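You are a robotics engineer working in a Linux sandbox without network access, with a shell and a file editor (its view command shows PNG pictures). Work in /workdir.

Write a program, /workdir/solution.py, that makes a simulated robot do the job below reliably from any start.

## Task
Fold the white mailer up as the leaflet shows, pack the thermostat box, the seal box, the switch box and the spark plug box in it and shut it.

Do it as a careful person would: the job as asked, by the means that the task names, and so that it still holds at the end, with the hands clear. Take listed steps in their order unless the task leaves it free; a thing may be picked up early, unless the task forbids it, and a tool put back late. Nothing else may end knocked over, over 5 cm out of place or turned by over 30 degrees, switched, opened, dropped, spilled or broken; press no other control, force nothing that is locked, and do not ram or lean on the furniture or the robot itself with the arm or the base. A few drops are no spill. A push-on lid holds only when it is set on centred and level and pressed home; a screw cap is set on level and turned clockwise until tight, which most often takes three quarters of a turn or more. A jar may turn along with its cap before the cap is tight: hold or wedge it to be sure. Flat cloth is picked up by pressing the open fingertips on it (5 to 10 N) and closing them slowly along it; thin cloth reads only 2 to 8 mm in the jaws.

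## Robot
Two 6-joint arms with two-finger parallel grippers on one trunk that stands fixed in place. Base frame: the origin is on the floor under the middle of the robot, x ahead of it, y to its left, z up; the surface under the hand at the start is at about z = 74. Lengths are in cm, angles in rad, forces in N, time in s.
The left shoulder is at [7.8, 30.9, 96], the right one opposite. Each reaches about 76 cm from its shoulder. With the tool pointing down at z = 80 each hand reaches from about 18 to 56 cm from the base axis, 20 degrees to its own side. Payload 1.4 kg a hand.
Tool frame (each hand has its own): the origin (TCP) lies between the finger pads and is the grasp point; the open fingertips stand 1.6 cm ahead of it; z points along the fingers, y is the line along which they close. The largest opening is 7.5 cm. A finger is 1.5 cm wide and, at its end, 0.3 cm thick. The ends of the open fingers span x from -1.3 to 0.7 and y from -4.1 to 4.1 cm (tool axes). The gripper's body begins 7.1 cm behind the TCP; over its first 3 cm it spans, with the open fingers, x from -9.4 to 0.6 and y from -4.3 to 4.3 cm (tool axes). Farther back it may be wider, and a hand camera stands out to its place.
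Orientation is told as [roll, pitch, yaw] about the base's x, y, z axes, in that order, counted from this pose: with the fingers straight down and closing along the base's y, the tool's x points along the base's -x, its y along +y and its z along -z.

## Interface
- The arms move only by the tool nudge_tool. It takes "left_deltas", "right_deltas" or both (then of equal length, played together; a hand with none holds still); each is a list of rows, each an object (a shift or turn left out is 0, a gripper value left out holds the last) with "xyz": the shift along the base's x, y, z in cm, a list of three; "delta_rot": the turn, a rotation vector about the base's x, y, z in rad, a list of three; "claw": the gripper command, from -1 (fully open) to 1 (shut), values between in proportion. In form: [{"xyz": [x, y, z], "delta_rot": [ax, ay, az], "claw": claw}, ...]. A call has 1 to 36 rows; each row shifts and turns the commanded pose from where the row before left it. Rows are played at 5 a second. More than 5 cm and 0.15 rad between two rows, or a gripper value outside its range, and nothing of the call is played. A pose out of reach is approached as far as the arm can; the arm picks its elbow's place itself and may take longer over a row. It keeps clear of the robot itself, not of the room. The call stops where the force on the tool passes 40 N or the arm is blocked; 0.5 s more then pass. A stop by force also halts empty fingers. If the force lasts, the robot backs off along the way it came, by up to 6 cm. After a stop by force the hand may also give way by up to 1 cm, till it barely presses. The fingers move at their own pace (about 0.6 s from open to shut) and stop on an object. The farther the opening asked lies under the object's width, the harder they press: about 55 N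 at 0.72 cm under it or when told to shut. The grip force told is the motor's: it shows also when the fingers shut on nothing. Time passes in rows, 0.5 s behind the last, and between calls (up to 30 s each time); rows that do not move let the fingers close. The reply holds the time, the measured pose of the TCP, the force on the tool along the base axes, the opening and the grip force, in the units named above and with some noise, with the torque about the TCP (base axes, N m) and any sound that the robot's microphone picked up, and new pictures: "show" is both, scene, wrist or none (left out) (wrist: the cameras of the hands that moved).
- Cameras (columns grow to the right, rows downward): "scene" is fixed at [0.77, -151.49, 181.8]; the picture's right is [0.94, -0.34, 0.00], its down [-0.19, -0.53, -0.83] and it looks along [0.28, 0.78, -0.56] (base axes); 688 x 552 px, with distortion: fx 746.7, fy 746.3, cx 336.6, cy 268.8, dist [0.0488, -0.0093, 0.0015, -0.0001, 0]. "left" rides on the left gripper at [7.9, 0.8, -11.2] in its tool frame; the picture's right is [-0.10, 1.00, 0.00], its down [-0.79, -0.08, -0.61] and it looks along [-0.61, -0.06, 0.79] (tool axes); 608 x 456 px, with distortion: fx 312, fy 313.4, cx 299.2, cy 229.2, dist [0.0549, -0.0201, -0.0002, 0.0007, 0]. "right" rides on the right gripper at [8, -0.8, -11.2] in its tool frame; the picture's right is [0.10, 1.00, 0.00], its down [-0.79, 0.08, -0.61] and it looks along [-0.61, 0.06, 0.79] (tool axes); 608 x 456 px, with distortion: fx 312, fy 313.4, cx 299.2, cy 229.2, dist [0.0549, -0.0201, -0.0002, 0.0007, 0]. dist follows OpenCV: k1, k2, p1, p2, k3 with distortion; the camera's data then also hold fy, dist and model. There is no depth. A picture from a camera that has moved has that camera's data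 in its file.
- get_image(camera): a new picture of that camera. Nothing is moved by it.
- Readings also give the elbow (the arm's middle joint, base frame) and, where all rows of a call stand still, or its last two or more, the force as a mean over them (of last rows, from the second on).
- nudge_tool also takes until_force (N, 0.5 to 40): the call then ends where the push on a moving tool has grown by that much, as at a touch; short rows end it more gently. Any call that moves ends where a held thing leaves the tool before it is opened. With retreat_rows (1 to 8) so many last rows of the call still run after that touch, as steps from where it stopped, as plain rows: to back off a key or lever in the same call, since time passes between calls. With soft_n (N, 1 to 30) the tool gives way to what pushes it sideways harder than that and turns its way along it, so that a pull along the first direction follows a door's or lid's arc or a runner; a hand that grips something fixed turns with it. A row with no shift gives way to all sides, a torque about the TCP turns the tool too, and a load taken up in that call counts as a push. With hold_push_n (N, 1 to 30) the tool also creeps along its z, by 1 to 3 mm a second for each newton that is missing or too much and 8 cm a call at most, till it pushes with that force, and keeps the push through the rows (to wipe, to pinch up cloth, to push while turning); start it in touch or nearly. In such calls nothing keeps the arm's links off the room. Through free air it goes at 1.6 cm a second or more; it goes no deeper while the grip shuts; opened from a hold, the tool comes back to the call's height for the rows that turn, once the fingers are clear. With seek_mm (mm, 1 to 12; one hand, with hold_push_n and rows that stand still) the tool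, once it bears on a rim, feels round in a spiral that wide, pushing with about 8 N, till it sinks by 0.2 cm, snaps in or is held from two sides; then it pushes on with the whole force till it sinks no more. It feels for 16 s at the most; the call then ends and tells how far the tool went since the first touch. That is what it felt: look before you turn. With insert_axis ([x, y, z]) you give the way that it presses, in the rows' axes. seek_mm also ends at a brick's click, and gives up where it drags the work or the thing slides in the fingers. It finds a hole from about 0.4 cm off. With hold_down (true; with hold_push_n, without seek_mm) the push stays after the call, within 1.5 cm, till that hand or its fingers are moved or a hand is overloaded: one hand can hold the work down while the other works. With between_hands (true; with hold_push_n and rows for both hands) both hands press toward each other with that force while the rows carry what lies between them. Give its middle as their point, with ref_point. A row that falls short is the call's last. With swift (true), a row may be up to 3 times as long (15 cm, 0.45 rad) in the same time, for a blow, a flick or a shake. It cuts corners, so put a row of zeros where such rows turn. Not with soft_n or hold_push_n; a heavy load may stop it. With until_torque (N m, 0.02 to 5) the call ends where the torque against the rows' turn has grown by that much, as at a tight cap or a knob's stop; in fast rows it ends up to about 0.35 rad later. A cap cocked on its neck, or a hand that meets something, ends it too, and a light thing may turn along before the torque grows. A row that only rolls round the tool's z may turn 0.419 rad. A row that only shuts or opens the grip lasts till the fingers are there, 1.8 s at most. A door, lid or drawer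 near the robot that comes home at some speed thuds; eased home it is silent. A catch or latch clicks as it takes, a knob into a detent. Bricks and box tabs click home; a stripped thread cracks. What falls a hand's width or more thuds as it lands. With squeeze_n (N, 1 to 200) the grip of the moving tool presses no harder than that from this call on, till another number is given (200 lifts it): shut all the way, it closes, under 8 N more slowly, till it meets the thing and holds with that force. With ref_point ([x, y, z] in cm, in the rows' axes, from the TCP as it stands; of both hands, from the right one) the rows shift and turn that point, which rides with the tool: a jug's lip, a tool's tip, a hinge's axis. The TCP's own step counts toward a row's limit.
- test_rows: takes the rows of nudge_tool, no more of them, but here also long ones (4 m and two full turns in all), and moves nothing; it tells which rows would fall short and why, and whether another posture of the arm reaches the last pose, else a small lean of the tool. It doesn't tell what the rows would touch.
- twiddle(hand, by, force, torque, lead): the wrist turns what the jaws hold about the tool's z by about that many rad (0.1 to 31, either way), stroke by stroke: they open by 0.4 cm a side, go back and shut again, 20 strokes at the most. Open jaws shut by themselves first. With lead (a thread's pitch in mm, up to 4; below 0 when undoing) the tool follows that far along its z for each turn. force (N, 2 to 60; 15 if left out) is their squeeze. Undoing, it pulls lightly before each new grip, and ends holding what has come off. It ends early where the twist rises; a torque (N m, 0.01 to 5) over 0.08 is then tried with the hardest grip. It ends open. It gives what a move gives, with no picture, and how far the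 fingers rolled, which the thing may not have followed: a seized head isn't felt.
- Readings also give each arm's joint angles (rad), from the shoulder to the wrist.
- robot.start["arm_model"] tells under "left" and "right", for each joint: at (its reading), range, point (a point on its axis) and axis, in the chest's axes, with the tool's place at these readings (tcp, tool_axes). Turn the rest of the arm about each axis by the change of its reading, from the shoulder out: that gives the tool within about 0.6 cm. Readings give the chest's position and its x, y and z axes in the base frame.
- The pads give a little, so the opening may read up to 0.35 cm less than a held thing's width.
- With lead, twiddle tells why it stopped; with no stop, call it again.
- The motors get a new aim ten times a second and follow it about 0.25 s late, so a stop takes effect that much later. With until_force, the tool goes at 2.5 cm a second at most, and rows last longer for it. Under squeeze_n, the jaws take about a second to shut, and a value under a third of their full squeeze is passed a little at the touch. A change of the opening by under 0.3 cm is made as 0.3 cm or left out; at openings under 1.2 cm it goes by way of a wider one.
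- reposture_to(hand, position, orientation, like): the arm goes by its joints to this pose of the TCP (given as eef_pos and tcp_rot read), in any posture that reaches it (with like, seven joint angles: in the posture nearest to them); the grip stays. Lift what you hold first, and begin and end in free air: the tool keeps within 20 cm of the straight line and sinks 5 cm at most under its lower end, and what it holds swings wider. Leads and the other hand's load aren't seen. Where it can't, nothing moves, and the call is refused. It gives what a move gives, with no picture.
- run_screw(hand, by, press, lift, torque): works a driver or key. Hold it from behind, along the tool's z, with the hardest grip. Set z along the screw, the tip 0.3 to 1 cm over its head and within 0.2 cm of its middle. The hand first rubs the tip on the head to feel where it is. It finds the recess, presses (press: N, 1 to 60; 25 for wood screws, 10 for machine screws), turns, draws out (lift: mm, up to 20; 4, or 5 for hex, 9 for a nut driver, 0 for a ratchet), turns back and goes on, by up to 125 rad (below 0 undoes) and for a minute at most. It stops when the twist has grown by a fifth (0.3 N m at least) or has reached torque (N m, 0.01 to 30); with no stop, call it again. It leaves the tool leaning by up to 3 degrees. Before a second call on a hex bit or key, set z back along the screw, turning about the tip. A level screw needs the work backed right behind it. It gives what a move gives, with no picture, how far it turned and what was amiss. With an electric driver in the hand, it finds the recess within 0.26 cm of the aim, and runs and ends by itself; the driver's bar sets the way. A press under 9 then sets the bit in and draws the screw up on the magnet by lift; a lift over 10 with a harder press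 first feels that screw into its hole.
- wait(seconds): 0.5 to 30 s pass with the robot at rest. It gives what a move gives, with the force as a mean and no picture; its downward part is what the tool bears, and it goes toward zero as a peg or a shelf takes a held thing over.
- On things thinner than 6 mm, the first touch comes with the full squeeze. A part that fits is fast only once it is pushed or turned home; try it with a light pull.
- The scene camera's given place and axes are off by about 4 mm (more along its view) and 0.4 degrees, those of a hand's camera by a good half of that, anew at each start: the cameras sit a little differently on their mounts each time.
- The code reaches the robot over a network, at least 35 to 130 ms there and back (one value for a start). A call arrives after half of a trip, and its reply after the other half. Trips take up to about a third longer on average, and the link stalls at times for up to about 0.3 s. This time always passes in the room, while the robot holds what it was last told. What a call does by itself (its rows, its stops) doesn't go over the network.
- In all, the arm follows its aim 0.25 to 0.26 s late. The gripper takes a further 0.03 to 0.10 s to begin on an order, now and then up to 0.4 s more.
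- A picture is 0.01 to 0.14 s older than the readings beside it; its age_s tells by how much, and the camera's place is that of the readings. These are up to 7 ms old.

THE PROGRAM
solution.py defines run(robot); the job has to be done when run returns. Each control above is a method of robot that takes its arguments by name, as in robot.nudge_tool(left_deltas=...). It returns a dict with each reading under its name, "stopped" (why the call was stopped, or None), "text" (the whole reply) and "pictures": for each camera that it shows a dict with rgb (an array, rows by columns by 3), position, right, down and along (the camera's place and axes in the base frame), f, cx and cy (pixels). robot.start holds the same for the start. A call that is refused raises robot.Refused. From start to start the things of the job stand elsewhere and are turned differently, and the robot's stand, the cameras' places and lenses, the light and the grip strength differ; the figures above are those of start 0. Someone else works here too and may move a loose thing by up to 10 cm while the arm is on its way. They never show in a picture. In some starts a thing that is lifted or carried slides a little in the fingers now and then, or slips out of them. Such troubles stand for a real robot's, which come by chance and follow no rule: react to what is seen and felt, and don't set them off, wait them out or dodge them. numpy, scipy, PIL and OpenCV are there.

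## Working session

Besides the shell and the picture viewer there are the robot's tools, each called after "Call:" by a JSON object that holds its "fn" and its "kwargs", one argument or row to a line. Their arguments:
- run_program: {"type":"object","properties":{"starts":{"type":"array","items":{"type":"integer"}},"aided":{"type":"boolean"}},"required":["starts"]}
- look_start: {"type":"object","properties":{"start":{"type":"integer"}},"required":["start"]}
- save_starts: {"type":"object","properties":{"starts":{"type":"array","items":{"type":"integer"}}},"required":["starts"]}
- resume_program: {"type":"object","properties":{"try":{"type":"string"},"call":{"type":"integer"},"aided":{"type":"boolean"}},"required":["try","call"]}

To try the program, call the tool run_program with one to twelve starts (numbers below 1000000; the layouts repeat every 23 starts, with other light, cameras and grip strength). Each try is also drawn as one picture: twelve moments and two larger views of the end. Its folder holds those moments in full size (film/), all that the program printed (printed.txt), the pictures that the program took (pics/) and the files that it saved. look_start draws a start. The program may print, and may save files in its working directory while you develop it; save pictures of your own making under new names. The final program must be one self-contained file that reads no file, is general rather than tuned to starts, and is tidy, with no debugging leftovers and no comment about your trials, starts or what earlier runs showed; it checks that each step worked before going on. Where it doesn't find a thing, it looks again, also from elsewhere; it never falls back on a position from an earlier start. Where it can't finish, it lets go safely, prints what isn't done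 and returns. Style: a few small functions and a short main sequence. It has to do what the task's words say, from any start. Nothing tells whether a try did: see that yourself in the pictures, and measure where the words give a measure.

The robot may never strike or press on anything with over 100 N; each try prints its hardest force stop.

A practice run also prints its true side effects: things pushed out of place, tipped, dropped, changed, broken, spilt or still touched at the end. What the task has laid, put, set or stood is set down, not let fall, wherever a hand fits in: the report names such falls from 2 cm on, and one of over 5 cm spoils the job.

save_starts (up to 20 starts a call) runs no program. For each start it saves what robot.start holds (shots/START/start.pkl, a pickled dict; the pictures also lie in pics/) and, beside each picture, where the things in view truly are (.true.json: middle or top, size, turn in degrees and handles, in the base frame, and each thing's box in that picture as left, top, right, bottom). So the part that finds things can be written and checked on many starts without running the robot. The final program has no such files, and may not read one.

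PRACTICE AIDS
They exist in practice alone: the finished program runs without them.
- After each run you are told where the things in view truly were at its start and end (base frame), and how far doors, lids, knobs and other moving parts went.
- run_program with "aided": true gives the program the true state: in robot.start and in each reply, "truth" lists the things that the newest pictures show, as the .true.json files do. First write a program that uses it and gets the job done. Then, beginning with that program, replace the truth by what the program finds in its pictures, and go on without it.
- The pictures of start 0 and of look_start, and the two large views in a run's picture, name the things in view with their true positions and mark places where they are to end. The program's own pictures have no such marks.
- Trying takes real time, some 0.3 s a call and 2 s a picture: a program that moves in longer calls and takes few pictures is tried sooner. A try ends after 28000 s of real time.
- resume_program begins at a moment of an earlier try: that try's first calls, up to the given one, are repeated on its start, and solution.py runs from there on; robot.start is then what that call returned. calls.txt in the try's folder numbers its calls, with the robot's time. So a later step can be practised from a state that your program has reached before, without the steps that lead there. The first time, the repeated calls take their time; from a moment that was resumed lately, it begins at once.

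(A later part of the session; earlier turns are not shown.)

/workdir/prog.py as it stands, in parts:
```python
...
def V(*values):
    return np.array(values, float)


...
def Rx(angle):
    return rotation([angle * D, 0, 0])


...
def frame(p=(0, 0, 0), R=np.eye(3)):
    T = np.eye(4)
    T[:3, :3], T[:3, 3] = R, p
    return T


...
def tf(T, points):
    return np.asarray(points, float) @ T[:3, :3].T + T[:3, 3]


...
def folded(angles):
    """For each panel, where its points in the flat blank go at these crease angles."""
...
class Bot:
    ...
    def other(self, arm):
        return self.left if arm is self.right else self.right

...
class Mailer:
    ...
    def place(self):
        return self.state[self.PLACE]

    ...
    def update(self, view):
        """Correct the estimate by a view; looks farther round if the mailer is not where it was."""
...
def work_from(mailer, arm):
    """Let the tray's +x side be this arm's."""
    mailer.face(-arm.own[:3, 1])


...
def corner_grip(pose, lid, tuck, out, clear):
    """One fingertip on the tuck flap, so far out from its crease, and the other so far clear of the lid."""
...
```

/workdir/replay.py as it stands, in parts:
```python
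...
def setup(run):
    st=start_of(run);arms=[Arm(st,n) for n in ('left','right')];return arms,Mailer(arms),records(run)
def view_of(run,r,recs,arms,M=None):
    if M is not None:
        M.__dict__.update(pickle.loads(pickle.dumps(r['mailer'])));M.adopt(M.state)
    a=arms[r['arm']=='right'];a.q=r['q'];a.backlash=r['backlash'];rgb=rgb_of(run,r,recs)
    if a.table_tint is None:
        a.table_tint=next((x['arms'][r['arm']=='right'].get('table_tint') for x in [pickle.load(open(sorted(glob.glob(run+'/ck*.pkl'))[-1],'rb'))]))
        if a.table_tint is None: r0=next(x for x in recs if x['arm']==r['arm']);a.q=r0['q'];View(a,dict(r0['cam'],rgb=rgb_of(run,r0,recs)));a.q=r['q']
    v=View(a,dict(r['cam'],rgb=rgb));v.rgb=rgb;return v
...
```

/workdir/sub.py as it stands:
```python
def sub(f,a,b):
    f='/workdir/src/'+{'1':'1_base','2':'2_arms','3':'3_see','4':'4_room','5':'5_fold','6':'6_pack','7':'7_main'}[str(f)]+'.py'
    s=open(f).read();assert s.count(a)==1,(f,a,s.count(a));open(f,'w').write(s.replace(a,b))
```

```bash
cd /workdir && cat SH; ./SH 068 37 | cut -c1-170 | head -70
```

```text
#!/bin/bash
# ./SH run start : the closing
W=400 ./L $1 $2 '## 14' | grep 'follow\|JUDGE\|NOT\|STUCK\|shut:[0-9]* L' | sed -E 's/ (thermo|seal|switch)\([^)]*\)//g; s/ spark\([^)]* t[01]\)//; s/ R\([^|]*\|?/ /; s/>>.*row ([0-9]+).*/>>r\1/; s/shut:[0-9]+>follow:[0-9]+//; s/ z0.1 t0//; s/ +/ /g' | cut -c1-130 | tail -${T:-100}
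529 shut:1526 L(0.3 5.0 18.8)e(0.3 0.1 -0.4)F(-3 6 3)o4.37
530 L(0.1 4.9 17.3)e(0.1 0.1 1.0)F(-2 5 3)o4.37 T=66 Lid=4 
531 L(0.0 4.9 17.0)e(0.0 0.1 0.7)F(1 -1 4)o4.40 
532 L(0.1 4.5 16.2)e(0.1 -0.1 0.8)F(-1 4 7)o4.40 T=89 
533 L(0.1 4.5 15.9)e(0.1 -0.0 0.5)F(1 -0 6)o4.40 
534 L(-0.0 3.0 13.4)e(-0.0 -0.8 -1.1)F(-1 4 4)o4.40 T=125 
535 L(0.1 3.5 13.5)e(0.1 -0.3 -0.9)F(-2 3 2)o4.40 Lid=-0 
536 L(0.0 3.1 14.8)e(0.0 0.0 0.6)F(-2 5 3)o4.10 M(41.8 0.5 -91) T=112 
537 L(0.1 3.0 14.3)e(0.1 -0.1 0.2)F(0 2 5)o4.10 T=117 
538 L(0.3 0.9 13.2)e(0.3 -0.9 -0.7)F(-2 5 2)o3.83 M(40.9 0.6 -91) B=91 T=125 Lid=9 
539 L(0.2 1.1 13.3)e(0.2 -0.8 -0.5)F(0 1 0)o3.83 
540 L(0.2 0.6 13.3)e(0.2 0.3 0.5)F(-1 4 3)o3.81 
541 L(0.0 0.6 13.0)e(0.0 0.3 0.2)F(2 1 5)o3.81 
542 L(-0.3 -0.5 11.9)e(-0.3 0.4 0.5)F(-1 4 3)o3.92 M(40.3 0.5 -92) T=133 Lid=16 
543 L(-0.4 -0.6 11.8)e(-0.4 0.4 0.3)F(1 0 4)o3.89 
544 L(-0.3 -0.8 11.0)e(-0.3 0.8 0.7)F(-2 4 4)o4.02 Lid=21 
545 L(-0.3 -1.0 10.8)e(-0.3 0.7 0.5)F(0 2 5)o4.02 
546 L(-0.2 -2.0 9.2)e(-0.2 0.1 0.1)F(-1 3 4)o4.35 M(38.7 0.6 -91) T=126 
547 L(-0.2 -2.0 9.2)e(-0.2 0.0 0.1)F(1 2 -0)o4.37 
548 L(-0.2 -1.9 9.0)e(-0.2 0.3 0.7)F(1 1 5)o4.59 T=119 
549 L(-0.2 -1.6 8.3)e(-0.2 0.6 0.0)F(0 1 1)o4.46 T=122 >>r2
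550 L(-0.2 -1.7 8.3)e(-0.2 0.5 -0.0)F(-1 0 5)o4.48 
551 L(-0.1 -1.3 8.2)e(-0.1 1.3 0.7)F(-0 1 1)o4.21 M(38.4 0.6 -91) T=126 >>r4
552 L(-0.2 -1.6 8.0)e(-0.0 1.2 0.6)F(2 -2 6)o4.21 
553 L(-0.1 -1.7 8.0)e(-0.1 0.9 0.5)F(-0 -0 6)o4.21 
554 L(-0.1 -1.8 8.0)e(-0.1 1.2 0.8)F(1 -0 8)o4.16 Lid=17 
555 L(-0.0 -1.8 8.0)e(-0.0 1.3 0.8)F(-1 2 11)o4.16 
556 L(-0.3 -2.3 8.4)e(-0.3 1.4 1.3)F(0 -1 11)o5.24 T=91 Lid=10 
557 L(-0.2 -2.6 8.2)e(-0.2 1.1 1.1)F(0 2 17)o5.24 
558 L(-0.3 -2.3 8.3)e(-0.3 2.0 2.5)F(2 -2 22)o5.21 
559 L(-0.3 -2.2 8.2)e(-0.3 2.1 2.4)F(4 -2 24)o5.21 
STUCK the lid does not come down
587 shut:1526 L(0.2 5.2 18.9)e(0.2 0.3 -0.3)F(-2 5 1)o4.40
588 L(0.2 4.7 16.5)e(0.2 -0.1 0.2)F(-2 5 1)o4.40 T=79 
589 L(0.2 4.7 16.3)e(0.2 -0.0 -0.1)F(-0 2 4)o4.40 T=83 
590 L(0.1 4.5 16.0)e(0.1 -0.0 0.6)F(-2 5 4)o4.40 T=94 
591 L(0.1 4.4 15.7)e(0.1 -0.1 0.3)F(1 0 5)o4.40 T=99 
592 L(-0.1 3.4 14.3)e(-0.1 -0.4 -0.2)F(-1 4 3)o4.40 T=120 
593 L(0.1 3.6 14.2)e(0.1 -0.2 -0.2)F(-2 3 2)o4.40 
594 L(-0.2 3.2 15.0)e(-0.2 0.1 0.8)F(-2 4 2)o4.13 T=110 
595 L(-0.0 2.8 14.0)e(-0.0 -0.3 -0.1)F(-0 1 4)o4.13 T=118 Lid=11 
596 L(0.3 0.8 13.2)e(0.3 -1.0 -0.6)F(-2 5 1)o3.83 M(39.1 0.2 -90) Lid=14 
597 L(0.3 1.0 13.4)e(0.3 -0.9 -0.5)F(-2 4 1)o3.83 
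598 L(0.3 0.3 13.1)e(0.3 0.1 0.3)F(-1 4 2)o3.83 
599 L(0.1 0.4 12.9)e(0.1 0.1 0.1)F(4 -2 3)o3.83 T=123 
600 L(-0.3 -0.2 11.9)e(-0.3 0.7 0.4)F(-1 3 2)o3.86 M(38.8 0.0 -90) T=131 Lid=20 
601 L(-0.4 -0.3 11.8)e(-0.4 0.6 0.3)F(-3 4 3)o3.92 
602 L(-0.4 -1.3 10.9)e(-0.4 0.4 0.7)F(-1 4 3)o4.00 Lid=31 
603 L(-0.4 -1.5 10.4)e(-0.4 0.2 0.2)F(0 1 5)o4.05 
604 L(-0.4 -1.9 9.5)e(-0.4 0.2 0.3)F(-2 3 4)o4.21 Lid=42 
605 L(-0.3 -1.9 9.4)e(-0.3 0.2 0.3)F(-1 -0 3)o4.24 
606 L(-0.2 -2.4 8.2)e(-0.2 -0.2 -0.1)F(-0 -0 6)o4.56 T=125 Lid=53 
607 L(-0.2 -2.4 8.2)e(-0.2 -0.3 -0.1)F(-1 -1 6)o4.56 
608 L(0.0 -1.8 7.8)e(0.0 0.8 0.3)F(1 -3 5)o4.16 T=134 Lid=57 
609 L(-0.2 -2.1 7.8)e(-0.2 0.6 0.2)F(2 -4 5)o4.16 
610 L(-0.3 -1.9 8.0)e(-0.3 1.1 0.9)F(1 -1 3)o3.59 M(38.5 0.1 -90) T=142 >>r4
611 L(-0.1 -2.0 7.9)e(-0.1 1.0 0.7)F(1 -3 7)o3.59 
612 L(-0.3 -2.3 7.7)e(-0.3 0.7 0.6)F(0 1 11)o3.65 
613 L(0.2 -3.1 6.9)e(0.2 0.6 -0.1)F(1 -2 5)o5.29 T=117 Lid=72 
614 L(-0.0 -3.3 7.1)e(-0.0 0.5 0.0)F(-2 3 2)o5.29 
615 L(-0.0 -3.4 7.0)e(-0.0 0.9 1.2)F(2 -4 13)o5.37 
616 L(-0.0 -3.4 6.8)e(-0.0 0.9 1.0)F(2 -3 19)o5.43 T=113 
617 shut:1535 L(0.1 -4.3 14.6)e(0.1 0.0 -0.1)F(0 0 -2)o5.21 | T=104 
 JUDGE lid 91 -> 70 true 69.8
NOT OK shut the lid
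629 shut:1526 L(-0.1 -4.5 13.3)e(-0.1 -0.0 -0.1)F(-1 -0 2)o5.10
630 L(0.1 -2.7 11.1)e(0.1 0.2 0.1)F(-1 0 2)o5.10 
631 L(-0.2 -3.0 11.1)e(-0.2 -0.1 0.0)F(-0 1 2)o5.10 
632 L(0.1 -2.7 10.0)e(0.1 -0.5 -0.3)F(2 -3 0)o5.10 
633 L(0.2 -2.2 10.2)e(0.2 0.0 -0.1)F(1 -3 1)o5.10 
```

```bash
cd /workdir && ./SH 068 42 | cut -c1-110 | head -64 | awk 'NR%2==1 || /M\(|STUCK|NOT/'; for d in runs/06[4578]_*; do s=${d##*start}; r=${d#runs/}; r=${r%%_*}; awk '/^## 14/{f=1} f' $d/log.txt | grep -E "follow|STUCK|NOT OK" | awk -v n="$r/$s" '/STUCK|NOT OK/{bad++} !bad && match($0,/M\([-0-9. ]*/){m=substr($0,RSTART+2,4); o=o" "m} END{if(NR)print n, "fails", bad+0, o}'; done
```

```text
547 shut:1526 L(-0.1 4.8 18.7)e(-0.1 -0.1 -0.5)F(-2 7 1)o4.40 | T=47 Lid=-5 
549 L(0.1 4.8 16.8)e(0.1 -0.0 0.4)F(3 -6 -2)o4.40 
551 L(-0.1 4.6 15.0)e(-0.1 0.1 -0.4)F(-1 4 0)o4.40 
553 L(-0.1 3.8 14.6)e(-0.1 -0.0 0.1)F(1 -1 1)o4.40 
555 L(0.2 3.3 14.6)e(0.2 0.3 0.4)F(-2 6 1)o4.08 Lid=-2 
556 L(-0.0 0.4 13.7)e(-0.0 -1.4 -0.1)F(-2 5 1)o3.80 M(38.4 0.3 -98) 
557 L(0.1 1.2 13.8)e(0.1 -0.6 0.0)F(2 -5 -0)o3.80 
558 L(0.3 -0.4 12.5)e(0.3 -0.6 -0.3)F(-1 4 0)o3.80 M(37.2 0.6 -97) 
559 L(0.0 -0.0 12.8)e(0.0 -0.3 0.0)F(2 -2 -1)o3.80 T=50 
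561 L(-0.2 -0.8 11.5)e(-0.2 0.2 0.1)F(-2 4 1)o4.12 
563 L(-0.2 -1.0 10.6)e(-0.2 0.6 0.4)F(3 0 7)o4.24 T=69 
565 L(-0.2 -1.3 10.3)e(-0.2 0.7 1.1)F(2 -2 13)o4.24 
567 L(-0.2 -1.8 8.8)e(-0.2 0.4 0.5)F(3 -3 13)o4.72 
568 L(-0.5 -0.7 9.0)e(-0.5 1.9 1.5)F(4 -6 11)o4.72 M(37.6 0.1 -97 z0.2 t0) 
569 L(-0.6 -1.0 8.8)e(-0.6 1.6 1.3)F(2 -4 15)o4.72 
571 L(-0.5 -1.8 8.6)e(-0.5 1.3 1.5)F(-1 -4 21)o4.72 
573 L(-0.8 -2.3 8.2)e(-0.8 1.5 1.1)F(-1 1 18)o5.28 
575 L(-0.8 -1.8 8.4)e(-0.8 2.5 2.6)F(-1 -1 18)o5.28 
STUCK the lid does not come down
601 shut:1526 L(-0.0 4.9 19.6)e(-0.0 0.0 0.3)F(-3 5 2)o4.40
603 L(-0.1 4.9 16.7)e(-0.1 0.1 0.4)F(1 -2 5)o4.40 T=61 
605 L(0.2 4.0 15.6)e(0.2 -0.5 0.2)F(0 0 10)o4.40 T=88 
607 L(-0.1 3.8 15.2)e(-0.1 -0.0 0.7)F(2 -1 10)o4.40 T=106 
609 L(-0.1 2.3 14.6)e(-0.1 -0.8 0.4)F(1 -1 9)o4.16 T=104 Lid=22 
611 L(0.1 0.6 13.8)e(0.1 -1.2 -0.0)F(-1 1 7)o3.88 Lid=34 
613 L(-0.3 0.2 12.7)e(-0.3 -0.1 -0.1)F(5 -9 5)o3.88 M(40.9 -0.3 -88 z0.2 t0) T=101 
615 L(-0.2 -1.2 11.2)e(-0.2 -0.3 -0.3)F(-1 -4 3)o3.88 
617 L(-0.3 -1.7 10.1)e(-0.3 -0.1 -0.1)F(-4 -2 3)o4.20 
618 L(0.5 -2.1 8.9)e(0.5 -0.1 -0.2)F(-3 -2 3)o4.20 M(40.9 0.1 -93) T=89 Lid=71 
619 L(0.5 -2.1 8.9)e(0.5 -0.1 -0.2)F(-3 -2 3)o4.20 
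621 L(0.4 -2.5 7.6)e(0.4 -0.3 -0.7)F(1 -4 6)o4.52 Lid=78 
623 L(0.2 -2.7 7.3)e(0.2 -0.1 -0.2)F(-2 -4 0)o4.28 
625 L(0.1 -3.0 7.0)e(0.1 0.0 -0.2)F(4 -8 1)o3.76 
626 L(0.0 -2.4 7.2)e(0.0 1.4 0.1)F(3 -6 1)o5.20 M(40.6 0.0 -92) 
627 L(0.1 -3.1 7.1)e(0.1 0.6 0.1)F(-3 1 0)o5.20 M(40.0 0.0 -94) 
629 L(-0.2 -3.5 6.5)e(-0.2 0.8 0.7)F(4 -3 3)o5.20 
 JUDGE lid 91 -> 70 true 51.7
NOT OK shut the lid
640 shut:1526 L(0.3 -4.1 13.5)e(0.3 0.2 -0.3)F(-1 -0 2)o5.12
641 L(0.0 -3.4 10.9)e(0.0 -0.6 -0.4)F(-1 -2 2)o5.12 M(39.7 0.0 -93) T=68 Lid=55 
064/11 fails 5 
064/12 fails 0  40.6 40.0
064/14 fails 1  39.9 37.1 39.8 39.0 39.1 39.0 37.6 37.3 35.9 36.0 36.1 36.2
064/2 fails 0  41.8 42.4 41.7
064/7 fails 0  41.5 40.7
065/15 fails 0  41.2 41.7 41.2
065/16 fails 0  40.6 40.2
065/17 fails 0  40.7 40.4
065/18 fails 0  41.5
065/20 fails 0  40.4 40.9 39.8
067/22 fails 0 
067/24 fails 0  40.8 39.6
067/26 fails 0  41.5 41.9 41.3
067/29 fails 0  40.0 39.6 39.6 39.0
068/28 fails 0  41.8 42.4 42.0 41.3
068/37 fails 2  41.8 40.9 40.3 38.7 38.4
068/42 fails 2  38.4 37.2 37.6
068/44 fails 0  42.8
068/46 fails 0  41.6 41.3
068/47 fails 0  41.2 40.8 40.4
```

```bash
cd /workdir && awk '/^## 13/{f=1} f' runs/068_start42/log.txt | sed -E 's/ (thermo|seal|switch|spark)\([^)]*\)//g; s/:[0-9]+//g; s/ cpu [0-9.]+//' | cut -c1-175 | sed -n '14,36p'; python3 replay.py 068_start42 541,546
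```

```text
538 t867 fold_tuck>leave_tuck L(2.6 -1.4 22.2)e(0.1 0.3 0.9)F(-1 3 1)o4.00 |  
539 t869 fold_tuck>unbrace R(-15.2 7.4 6.7)e(-0.2 0.6 -0.3)F(0 0 -2)o0.00 |  
540 t873 fold_tuck>look>scan>travel L(21.8 -11.5 26.0)e(-0.1 0.2 -0.0)F(-1 -2 -1)o0.00 R(-24.9 -7.9 26.4)e(0.1 0.1 0.4)F(-0 2 1)o0.00 |  
541   see l fold_tuck>look 0.89 ok err(0.28 0.27 1.1) sd 0.17 tuck 55/50 -wing 99/95
542   see r fold_tuck>look 0.85 ok err(0.30 0.25 0.9) sd 0.14 tuck 55/50 +wing 100/95 -wing 100/95
## 14 shut the lid (call 542)
543 t877 shut>brace>travel R(-16.4 7.0 5.8)e(-0.4 0.2 -0.2)F(1 -4 0)o0.00 |  
544 t879 shut>brace R(0.1 5.8 2.7)e(0.1 -0.1 -0.3)F(2 5 -2)o0.00 |  
545 t883 shut>approach>travel L(0.1 4.5 22.5)e(0.1 -0.4 0.3)F(3 -5 -2)o4.40 |  
546   see l shut>approach>check_place 0.70 ok err(0.37 0.10 1.0) sd 0.16 +wing 100/95 -wing 100/95
547 t884 shut L(-0.1 4.8 18.7)e(-0.1 -0.1 -0.5)F(-2 7 1)o4.40 | T=47 Lid=-5 
548 t886 shut>follow L(-0.1 4.8 16.3)e(-0.1 0.0 -0.0)F(-3 6 1)o4.40 R(-0.0 5.8 2.6)e(-0.0 0.0 -0.4)F(2 5 -2)o0.00 |  
549 t886 shut>follow L(0.1 4.8 16.8)e(0.1 -0.0 0.4)F(3 -6 -2)o4.40 R(-0.1 5.8 2.8)e(-0.1 -0.1 -0.2)F(1 5 -3)o0.00 |  
550 t888 shut>follow L(0.2 4.6 14.9)e(0.2 0.0 -0.5)F(-1 5 1)o4.40 R(-0.1 5.8 2.8)e(-0.1 -0.0 -0.2)F(1 3 -2)o0.00 |  
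551 t888 shut>follow L(-0.1 4.6 15.0)e(-0.1 0.1 -0.4)F(-1 4 0)o4.40 R(0.0 5.7 2.8)e(0.0 -0.1 -0.2)F(-0 2 -2)o0.00 |  
552 t890 shut>follow L(0.1 3.8 15.1)e(0.1 0.0 0.6)F(-2 5 1)o4.40 R(0.0 5.7 3.0)e(0.0 -0.1 -0.0)F(2 6 -2)o0.00 |  
553 t891 shut>follow L(-0.1 3.8 14.6)e(-0.1 -0.0 0.1)F(1 -1 1)o4.40 R(0.0 5.7 3.0)e(0.0 -0.1 -0.0)F(1 4 -2)o0.00 |  
554 t892 shut>follow L(0.2 3.5 13.6)e(0.2 0.5 -0.5)F(-2 6 1)o4.08 R(0.0 5.7 3.0)e(0.0 -0.1 0.0)F(1 4 -2)o0.00 |  
555 t893 shut>follow L(0.2 3.3 14.6)e(0.2 0.3 0.4)F(-2 6 1)o4.08 R(0.0 5.7 3.0)e(0.0 -0.1 0.0)F(1 4 -2)o0.00 | Lid=-2 
556 t894 shut>follow L(-0.0 0.4 13.7)e(-0.0 -1.4 -0.1)F(-2 5 1)o3.80 R(0.2 6.0 3.2)e(0.2 0.2 0.2)F(-1 -1 -1)o0.00 | M(38.4 0.3 -98 z0.1 t0) 
557 t895 shut>follow L(0.1 1.2 13.8)e(0.1 -0.6 0.0)F(2 -5 -0)o3.80 R(0.1 5.9 3.2)e(0.1 0.1 0.2)F(1 6 -2)o0.00 |  
558 t896 shut>follow L(0.3 -0.4 12.5)e(0.3 -0.6 -0.3)F(-1 4 0)o3.80 R(0.1 5.8 3.1)e(0.1 0.0 0.1)F(-1 0 1)o0.00 | M(37.2 0.6 -97 z0.1 t0) 
559 t897 shut>follow L(0.0 -0.0 12.8)e(0.0 -0.3 0.0)F(2 -2 -1)o3.80 R(0.0 5.9 3.1)e(0.0 0.1 0.1)F(1 -0 1)o0.00 | T=50 
```

View /tmp/a.png

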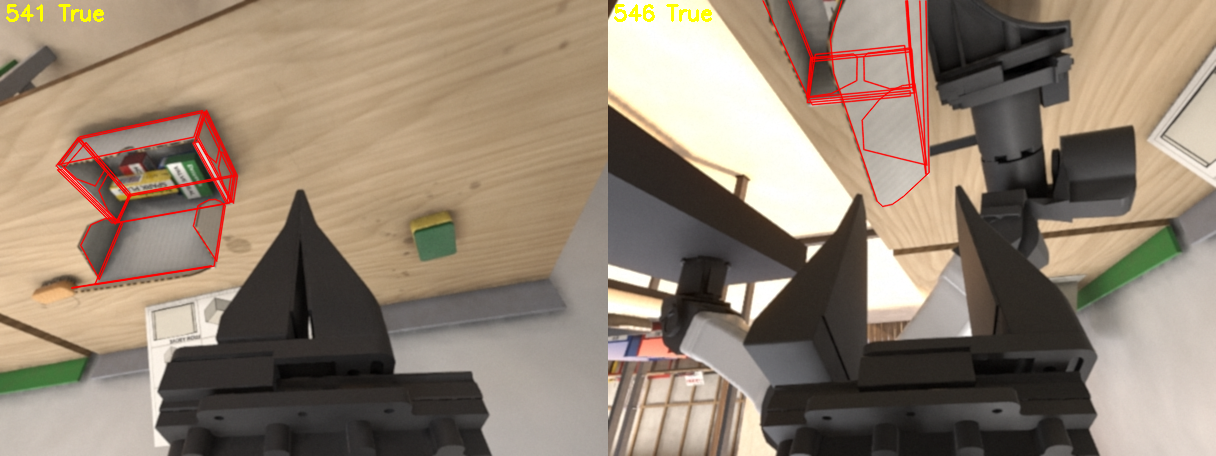

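```bash
cd /workdir && cat > sv.py <<'EOF'
import sys,glob,re
from replay import *
for run in sorted(glob.glob('runs/06[4-9]_*')):
    try: arms,M,recs=setup(run)
    except Exception as e: continue
    rs=[x for x in recs if re.match(r'shut:\d+>approach',x['where'])]
    for r in rs[:1]:
        v=view_of(run,r,recs,arms,M);ok=M.update(v);T=r['T']
        def tipy(b,l,t): return tf(folded({'back':b,'lid':l,'tuck':t})['tuck'],(0,26.1,0))[1], tf(folded({'back':b,'lid':l,'tuck':t})['tuck'],(0,20.91,0))[1]
        print(run[5:],ok,'est B %.0f L %.0f T %.0f | true B %.0f L %.0f T %.0f'%(M.angle['back'],M.angle['lid'],M.angle['tuck'],T['B'],T['Lid'],T['T']),'edge/crease est %.1f %.1f'%tipy(M.angle['back'],M.angle['lid'],M.angle['tuck']),'true %.1f %.1f'%tipy(T['B'],T['Lid'],T['T']),'dx %.1f'%(M.place[0]-T['M'][0]))
EOF
python3 sv.py
```

```text
064_start12 True est B 89 L 1 T 50 | true B 90 L 1 T 49 edge/crease est 1.3 5.3 true 1.1 5.1 dx 0.6
064_start14 True est B 89 L 3 T 46 | true B 90 L 1 T 48 edge/crease est 1.1 5.0 true 1.1 5.0 dx 0.3
064_start2 True est B 89 L 1 T 50 | true B 90 L 1 T 49 edge/crease est 1.4 5.3 true 1.3 5.2 dx -1.1
064_start7 True est B 89 L 0 T 51 | true B 90 L -0 T 49 edge/crease est 1.5 5.5 true 1.4 5.3 dx -0.3
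065_start15 True est B 89 L 2 T 50 | true B 90 L 1 T 48 edge/crease est 1.3 5.3 true 1.1 5.1 dx -0.4
065_start16 True est B 89 L 3 T 47 | true B 90 L 1 T 49 edge/crease est 1.2 5.1 true 1.1 5.1 dx 0.3
065_start17 True est B 89 L 3 T 47 | true B 90 L 1 T 48 edge/crease est 1.1 5.1 true 1.1 5.1 dx 0.0
065_start18 True est B 89 L 1 T 50 | true B 90 L 1 T 48 edge/crease est 1.3 5.3 true 1.1 5.0 dx -0.7
065_start20 True est B 89 L 0 T 48 | true B 90 L -2 T 49 edge/crease est 1.8 5.6 true 1.8 5.6 dx 0.2
067_start22 True est B 89 L 3 T 47 | true B 90 L 2 T 48 edge/crease est 1.2 5.1 true 1.1 5.1 dx 0.4
067_start24 True est B 88 L 2 T 49 | true B 90 L 1 T 50 edge/crease est 1.4 5.3 true 1.2 5.2 dx 0.1
067_start26 True est B 89 L 1 T 54 | true B 90 L 1 T 50 edge/crease est 1.2 5.4 true 1.3 5.3 dx -1.3
067_start29 True est B 89 L 0 T 52 | true B 90 L 0 T 49 edge/crease est 1.6 5.6 true 1.4 5.3 dx 0.6
068_start28 True est B 89 L 1 T 49 | true B 90 L 2 T 49 edge/crease est 1.2 5.2 true 1.0 5.0 dx -1.1
068_start37 True est B 89 L 3 T 49 | true B 90 L 2 T 50 edge/crease est 1.0 5.0 true 1.0 5.0 dx 0.1
068_start42 True est B 89 L -2 T 50 | true B 90 L -3 T 50 edge/crease est 2.1 5.9 true 2.0 5.8 dx 0.3
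068_start44 True est B 88 L 3 T 50 | true B 90 L 1 T 49 edge/crease est 1.1 5.1 true 1.0 5.0 dx 0.1
068_start46 True est B 89 L 1 T 53 | true B 90 L 1 T 50 edge/crease est 1.2 5.4 true 1.0 5.1 dx -0.3
068_start47 True est B 88 L 2 T 47 | true B 90 L -0 T 49 edge/crease est 1.4 5.3 true 1.3 5.2 dx 0.2
```

```bash
cd /workdir && cat > e9.py <<'EOF'
from sub import sub
sub(6,"""    other, lid = bot.other(arm), min(mailer.angle['lid'], 55) * (mailer.angle['lid'] > 12)
    work_from(mailer, arm)

    def pose():
        return mailer.pose @ frame([0, -0.4, -0.3])

    def first(away):
        return corner_grip(pose() @ frame(Rx(lid / 2) @ V(0, 0, away)), lid, 55, 2.6, 2.2)
""","""    other = bot.other(arm)
    work_from(mailer, arm)

    def pose():
        return mailer.pose @ frame([0, -0.4, -0.3])

    def lid():
        return min(mailer.angle['lid'] + mailer.angle['back'] - 90, 55)

    def first(away):
        return corner_grip(pose() @ frame(Rx(lid() / 2) @ V(0, 0, away)), lid(), 55, 2.4, 2.2)
""")
sub(6,"corner_grip(pose(), lid + more, tuck, out, clear)","corner_grip(pose(), lid() + more, tuck, out, clear)")
sub(6,"""    down = [corner_grip(pose(), angle, 110.5 + angle / 12, 3.6, 0.3) for angle in (10, 22, 34, 44, 52, 58) if angle >= lid + 3]""",
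"""    down = [corner_grip(pose(), angle, 110.5 + angle / 12, 3.6, 0.3)
            for angle in (10, 22, 34, 44, 52, 58) if angle >= lid() + 3]""")
sub(7,"for count in range(4):","for count in range(6):")
EOF
python3 e9.py && STOP='' CK="runs/068_start42/ck14.pkl runs/068_start37/ck14.pkl runs/068_start47/ck14.pkl" ./build dev
```

```text
calls [542, 524, 519]
```

Call:
{"fn": "resume_program", "kwargs": {
  "try": "068_start42",
  "call": 542,
  "aided": true
}}

```text
start 42: the program ran to its end; ended at 937 s after 42 calls; force stops 0; side effects: none; picture: runs/069_start42/film.png
truly, at the start (base frame, cm): white mailer middle [47.1, 2.7, 74.1], turned 175.0 degrees; thermostat box middle [52.4, 33.7, 75.3], turned -110.0 degrees; white mailer inside top [47.1, 2.3, 74.3], turned 175.0 degrees; seal box middle [47.1, 46.2, 74.9], turned 31.0 degrees; switch box middle [39.1, -32.7, 75.3], turned -151.0 degrees; spark plug box middle [49.4, -43.4, 75.1], turned -168.0 degrees; white mailer right lid wing middle [36.0, -12.4, 74.1], turned to 0.0 degrees (shut 90.0, open 0.0); white mailer right front ear middle [37.1, 11.5, 74.1], turned to -0.0 degrees (shut 90.0, open 0.0); white mailer tuck flap middle [45.1, -20.7, 74.1], turned to -0.0 degrees (shut 90.0, open 0.0); white mailer lid middle [45.8, -13.2, 74.1], turned to -0.0 degrees (shut 90.0, open 0.0); white mailer right back ear middle [35.7, -4.3, 74.1], turned to 0.0 degrees (shut 90.0, open 0.0); white mailer right outer wall middle [35.4, 3.7, 74.1], turned to -0.0 degrees (shut 90.0, open 0.0); white mailer right wall top middle [32.2, 4.0, 74.1], turned to -0.0 degrees (shut 90.0, open 0.0); white mailer front wall middle [47.8, 10.7, 74.1], turned to 0.0 degrees (shut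 90.0, open 0.0); white mailer right inner wall middle [29.1, 4.2, 74.1], turned to -0.0 degrees (shut 90.0, open 0.0); white mailer back wall middle [46.4, -5.4, 74.1], turned to -0.0 degrees (shut 90.0, open 0.0)
truly, at the end (base frame, cm): white mailer right wall top middle [39.6, -8.1, 80.0], turned to 82.2 degrees (shut 90.0, open 0.0); white mailer left wall top middle [41.7, 8.8, 80.0], turned to 83.9 degrees (shut 90.0, open 0.0); white mailer right outer wall middle [39.6, -8.5, 77.1], turned to 89.6 degrees (shut 90.0, open 0.0); white mailer left outer wall middle [41.7, 9.1, 77.1], turned to 89.5 degrees (shut 90.0, open 0.0); white mailer right inner wall middle [39.6, -7.8, 77.2], turned to 97.0 degrees (shut 90.0, open 0.0); white mailer right lid wing middle [39.8, -7.1, 77.6], turned to 95.3 degrees (shut 90.0, open 0.0); white mailer left inner wall middle [41.6, 8.4, 77.2], turned to 95.4 degrees (shut 90.0, open 0.0); white mailer left lid wing middle [41.6, 7.8, 77.6], turned to 95.3 degrees (shut 90.0, open 0.0); white mailer lid middle [40.7, 0.3, 79.7], turned to 91.4 degrees (shut 90.0, open 0.0); white mailer front wall middle [35.5, 1.0, 77.0], turned to 89.2 degrees (shut 90.0, open 0.0); white mailer tuck flap middle [35.8, 0.9, 76.9], turned to 88.1 degrees (shut 90.0, open 0.0); white mailer back wall middle [45.7, -0.3, 77.1], turned to 91.2 degrees (shut 90.0, open 0.0); nail brush middle [60.9, -40.0, 75.7], turned -85.0 degrees
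truly, parts that move: white mailer right lid wing turns from 90 (shut) to 0 (open) degrees: 0 at the start, 0 to 166.4 on the way, 95.3 at the end; white mailer right front ear turns from 90 (shut) to 0 (open) degrees: -0 at the start, -15.8 to 158.5 on the way, 89.4 at the end; white mailer tuck flap turns from 90 (shut) to 0 (open) degrees: -0 at the start, -0 to 118.4 on the way, 88.1 at the end; white mailer lid turns from 90 (shut) to 0 (open) degrees: -0 at the start, -18.2 to 91.4 on the way, 91.4 at the end; white mailer right back ear turns from 90 (shut) to 0 (open) degrees: 0 at the start, -68.3 to 147.1 on the way, 89.5 at the end; white mailer right outer wall turns from 90 (shut) to 0 (open) degrees: -0 at the start, -0 to 90.4 on the way, 89.6 at the end; white mailer right wall top turns from 90 (shut) to 0 (open) degrees: -0 at the start, -0 to 99.3 on the way, 82.2 at the end; white mailer front wall turns from 90 (shut) to 0 (open) degrees: 0 at the start, 0 to 142.2 on the way, 89.2 at the end
```

```bash
cd /workdir && cp -r src bak/src_070 && ./build final && wc -l solution.py && python3 -m pyflakes solution.py 2>&1 | head
```

```text
1648 solution.py
python3.13: No module named pyflakes
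```

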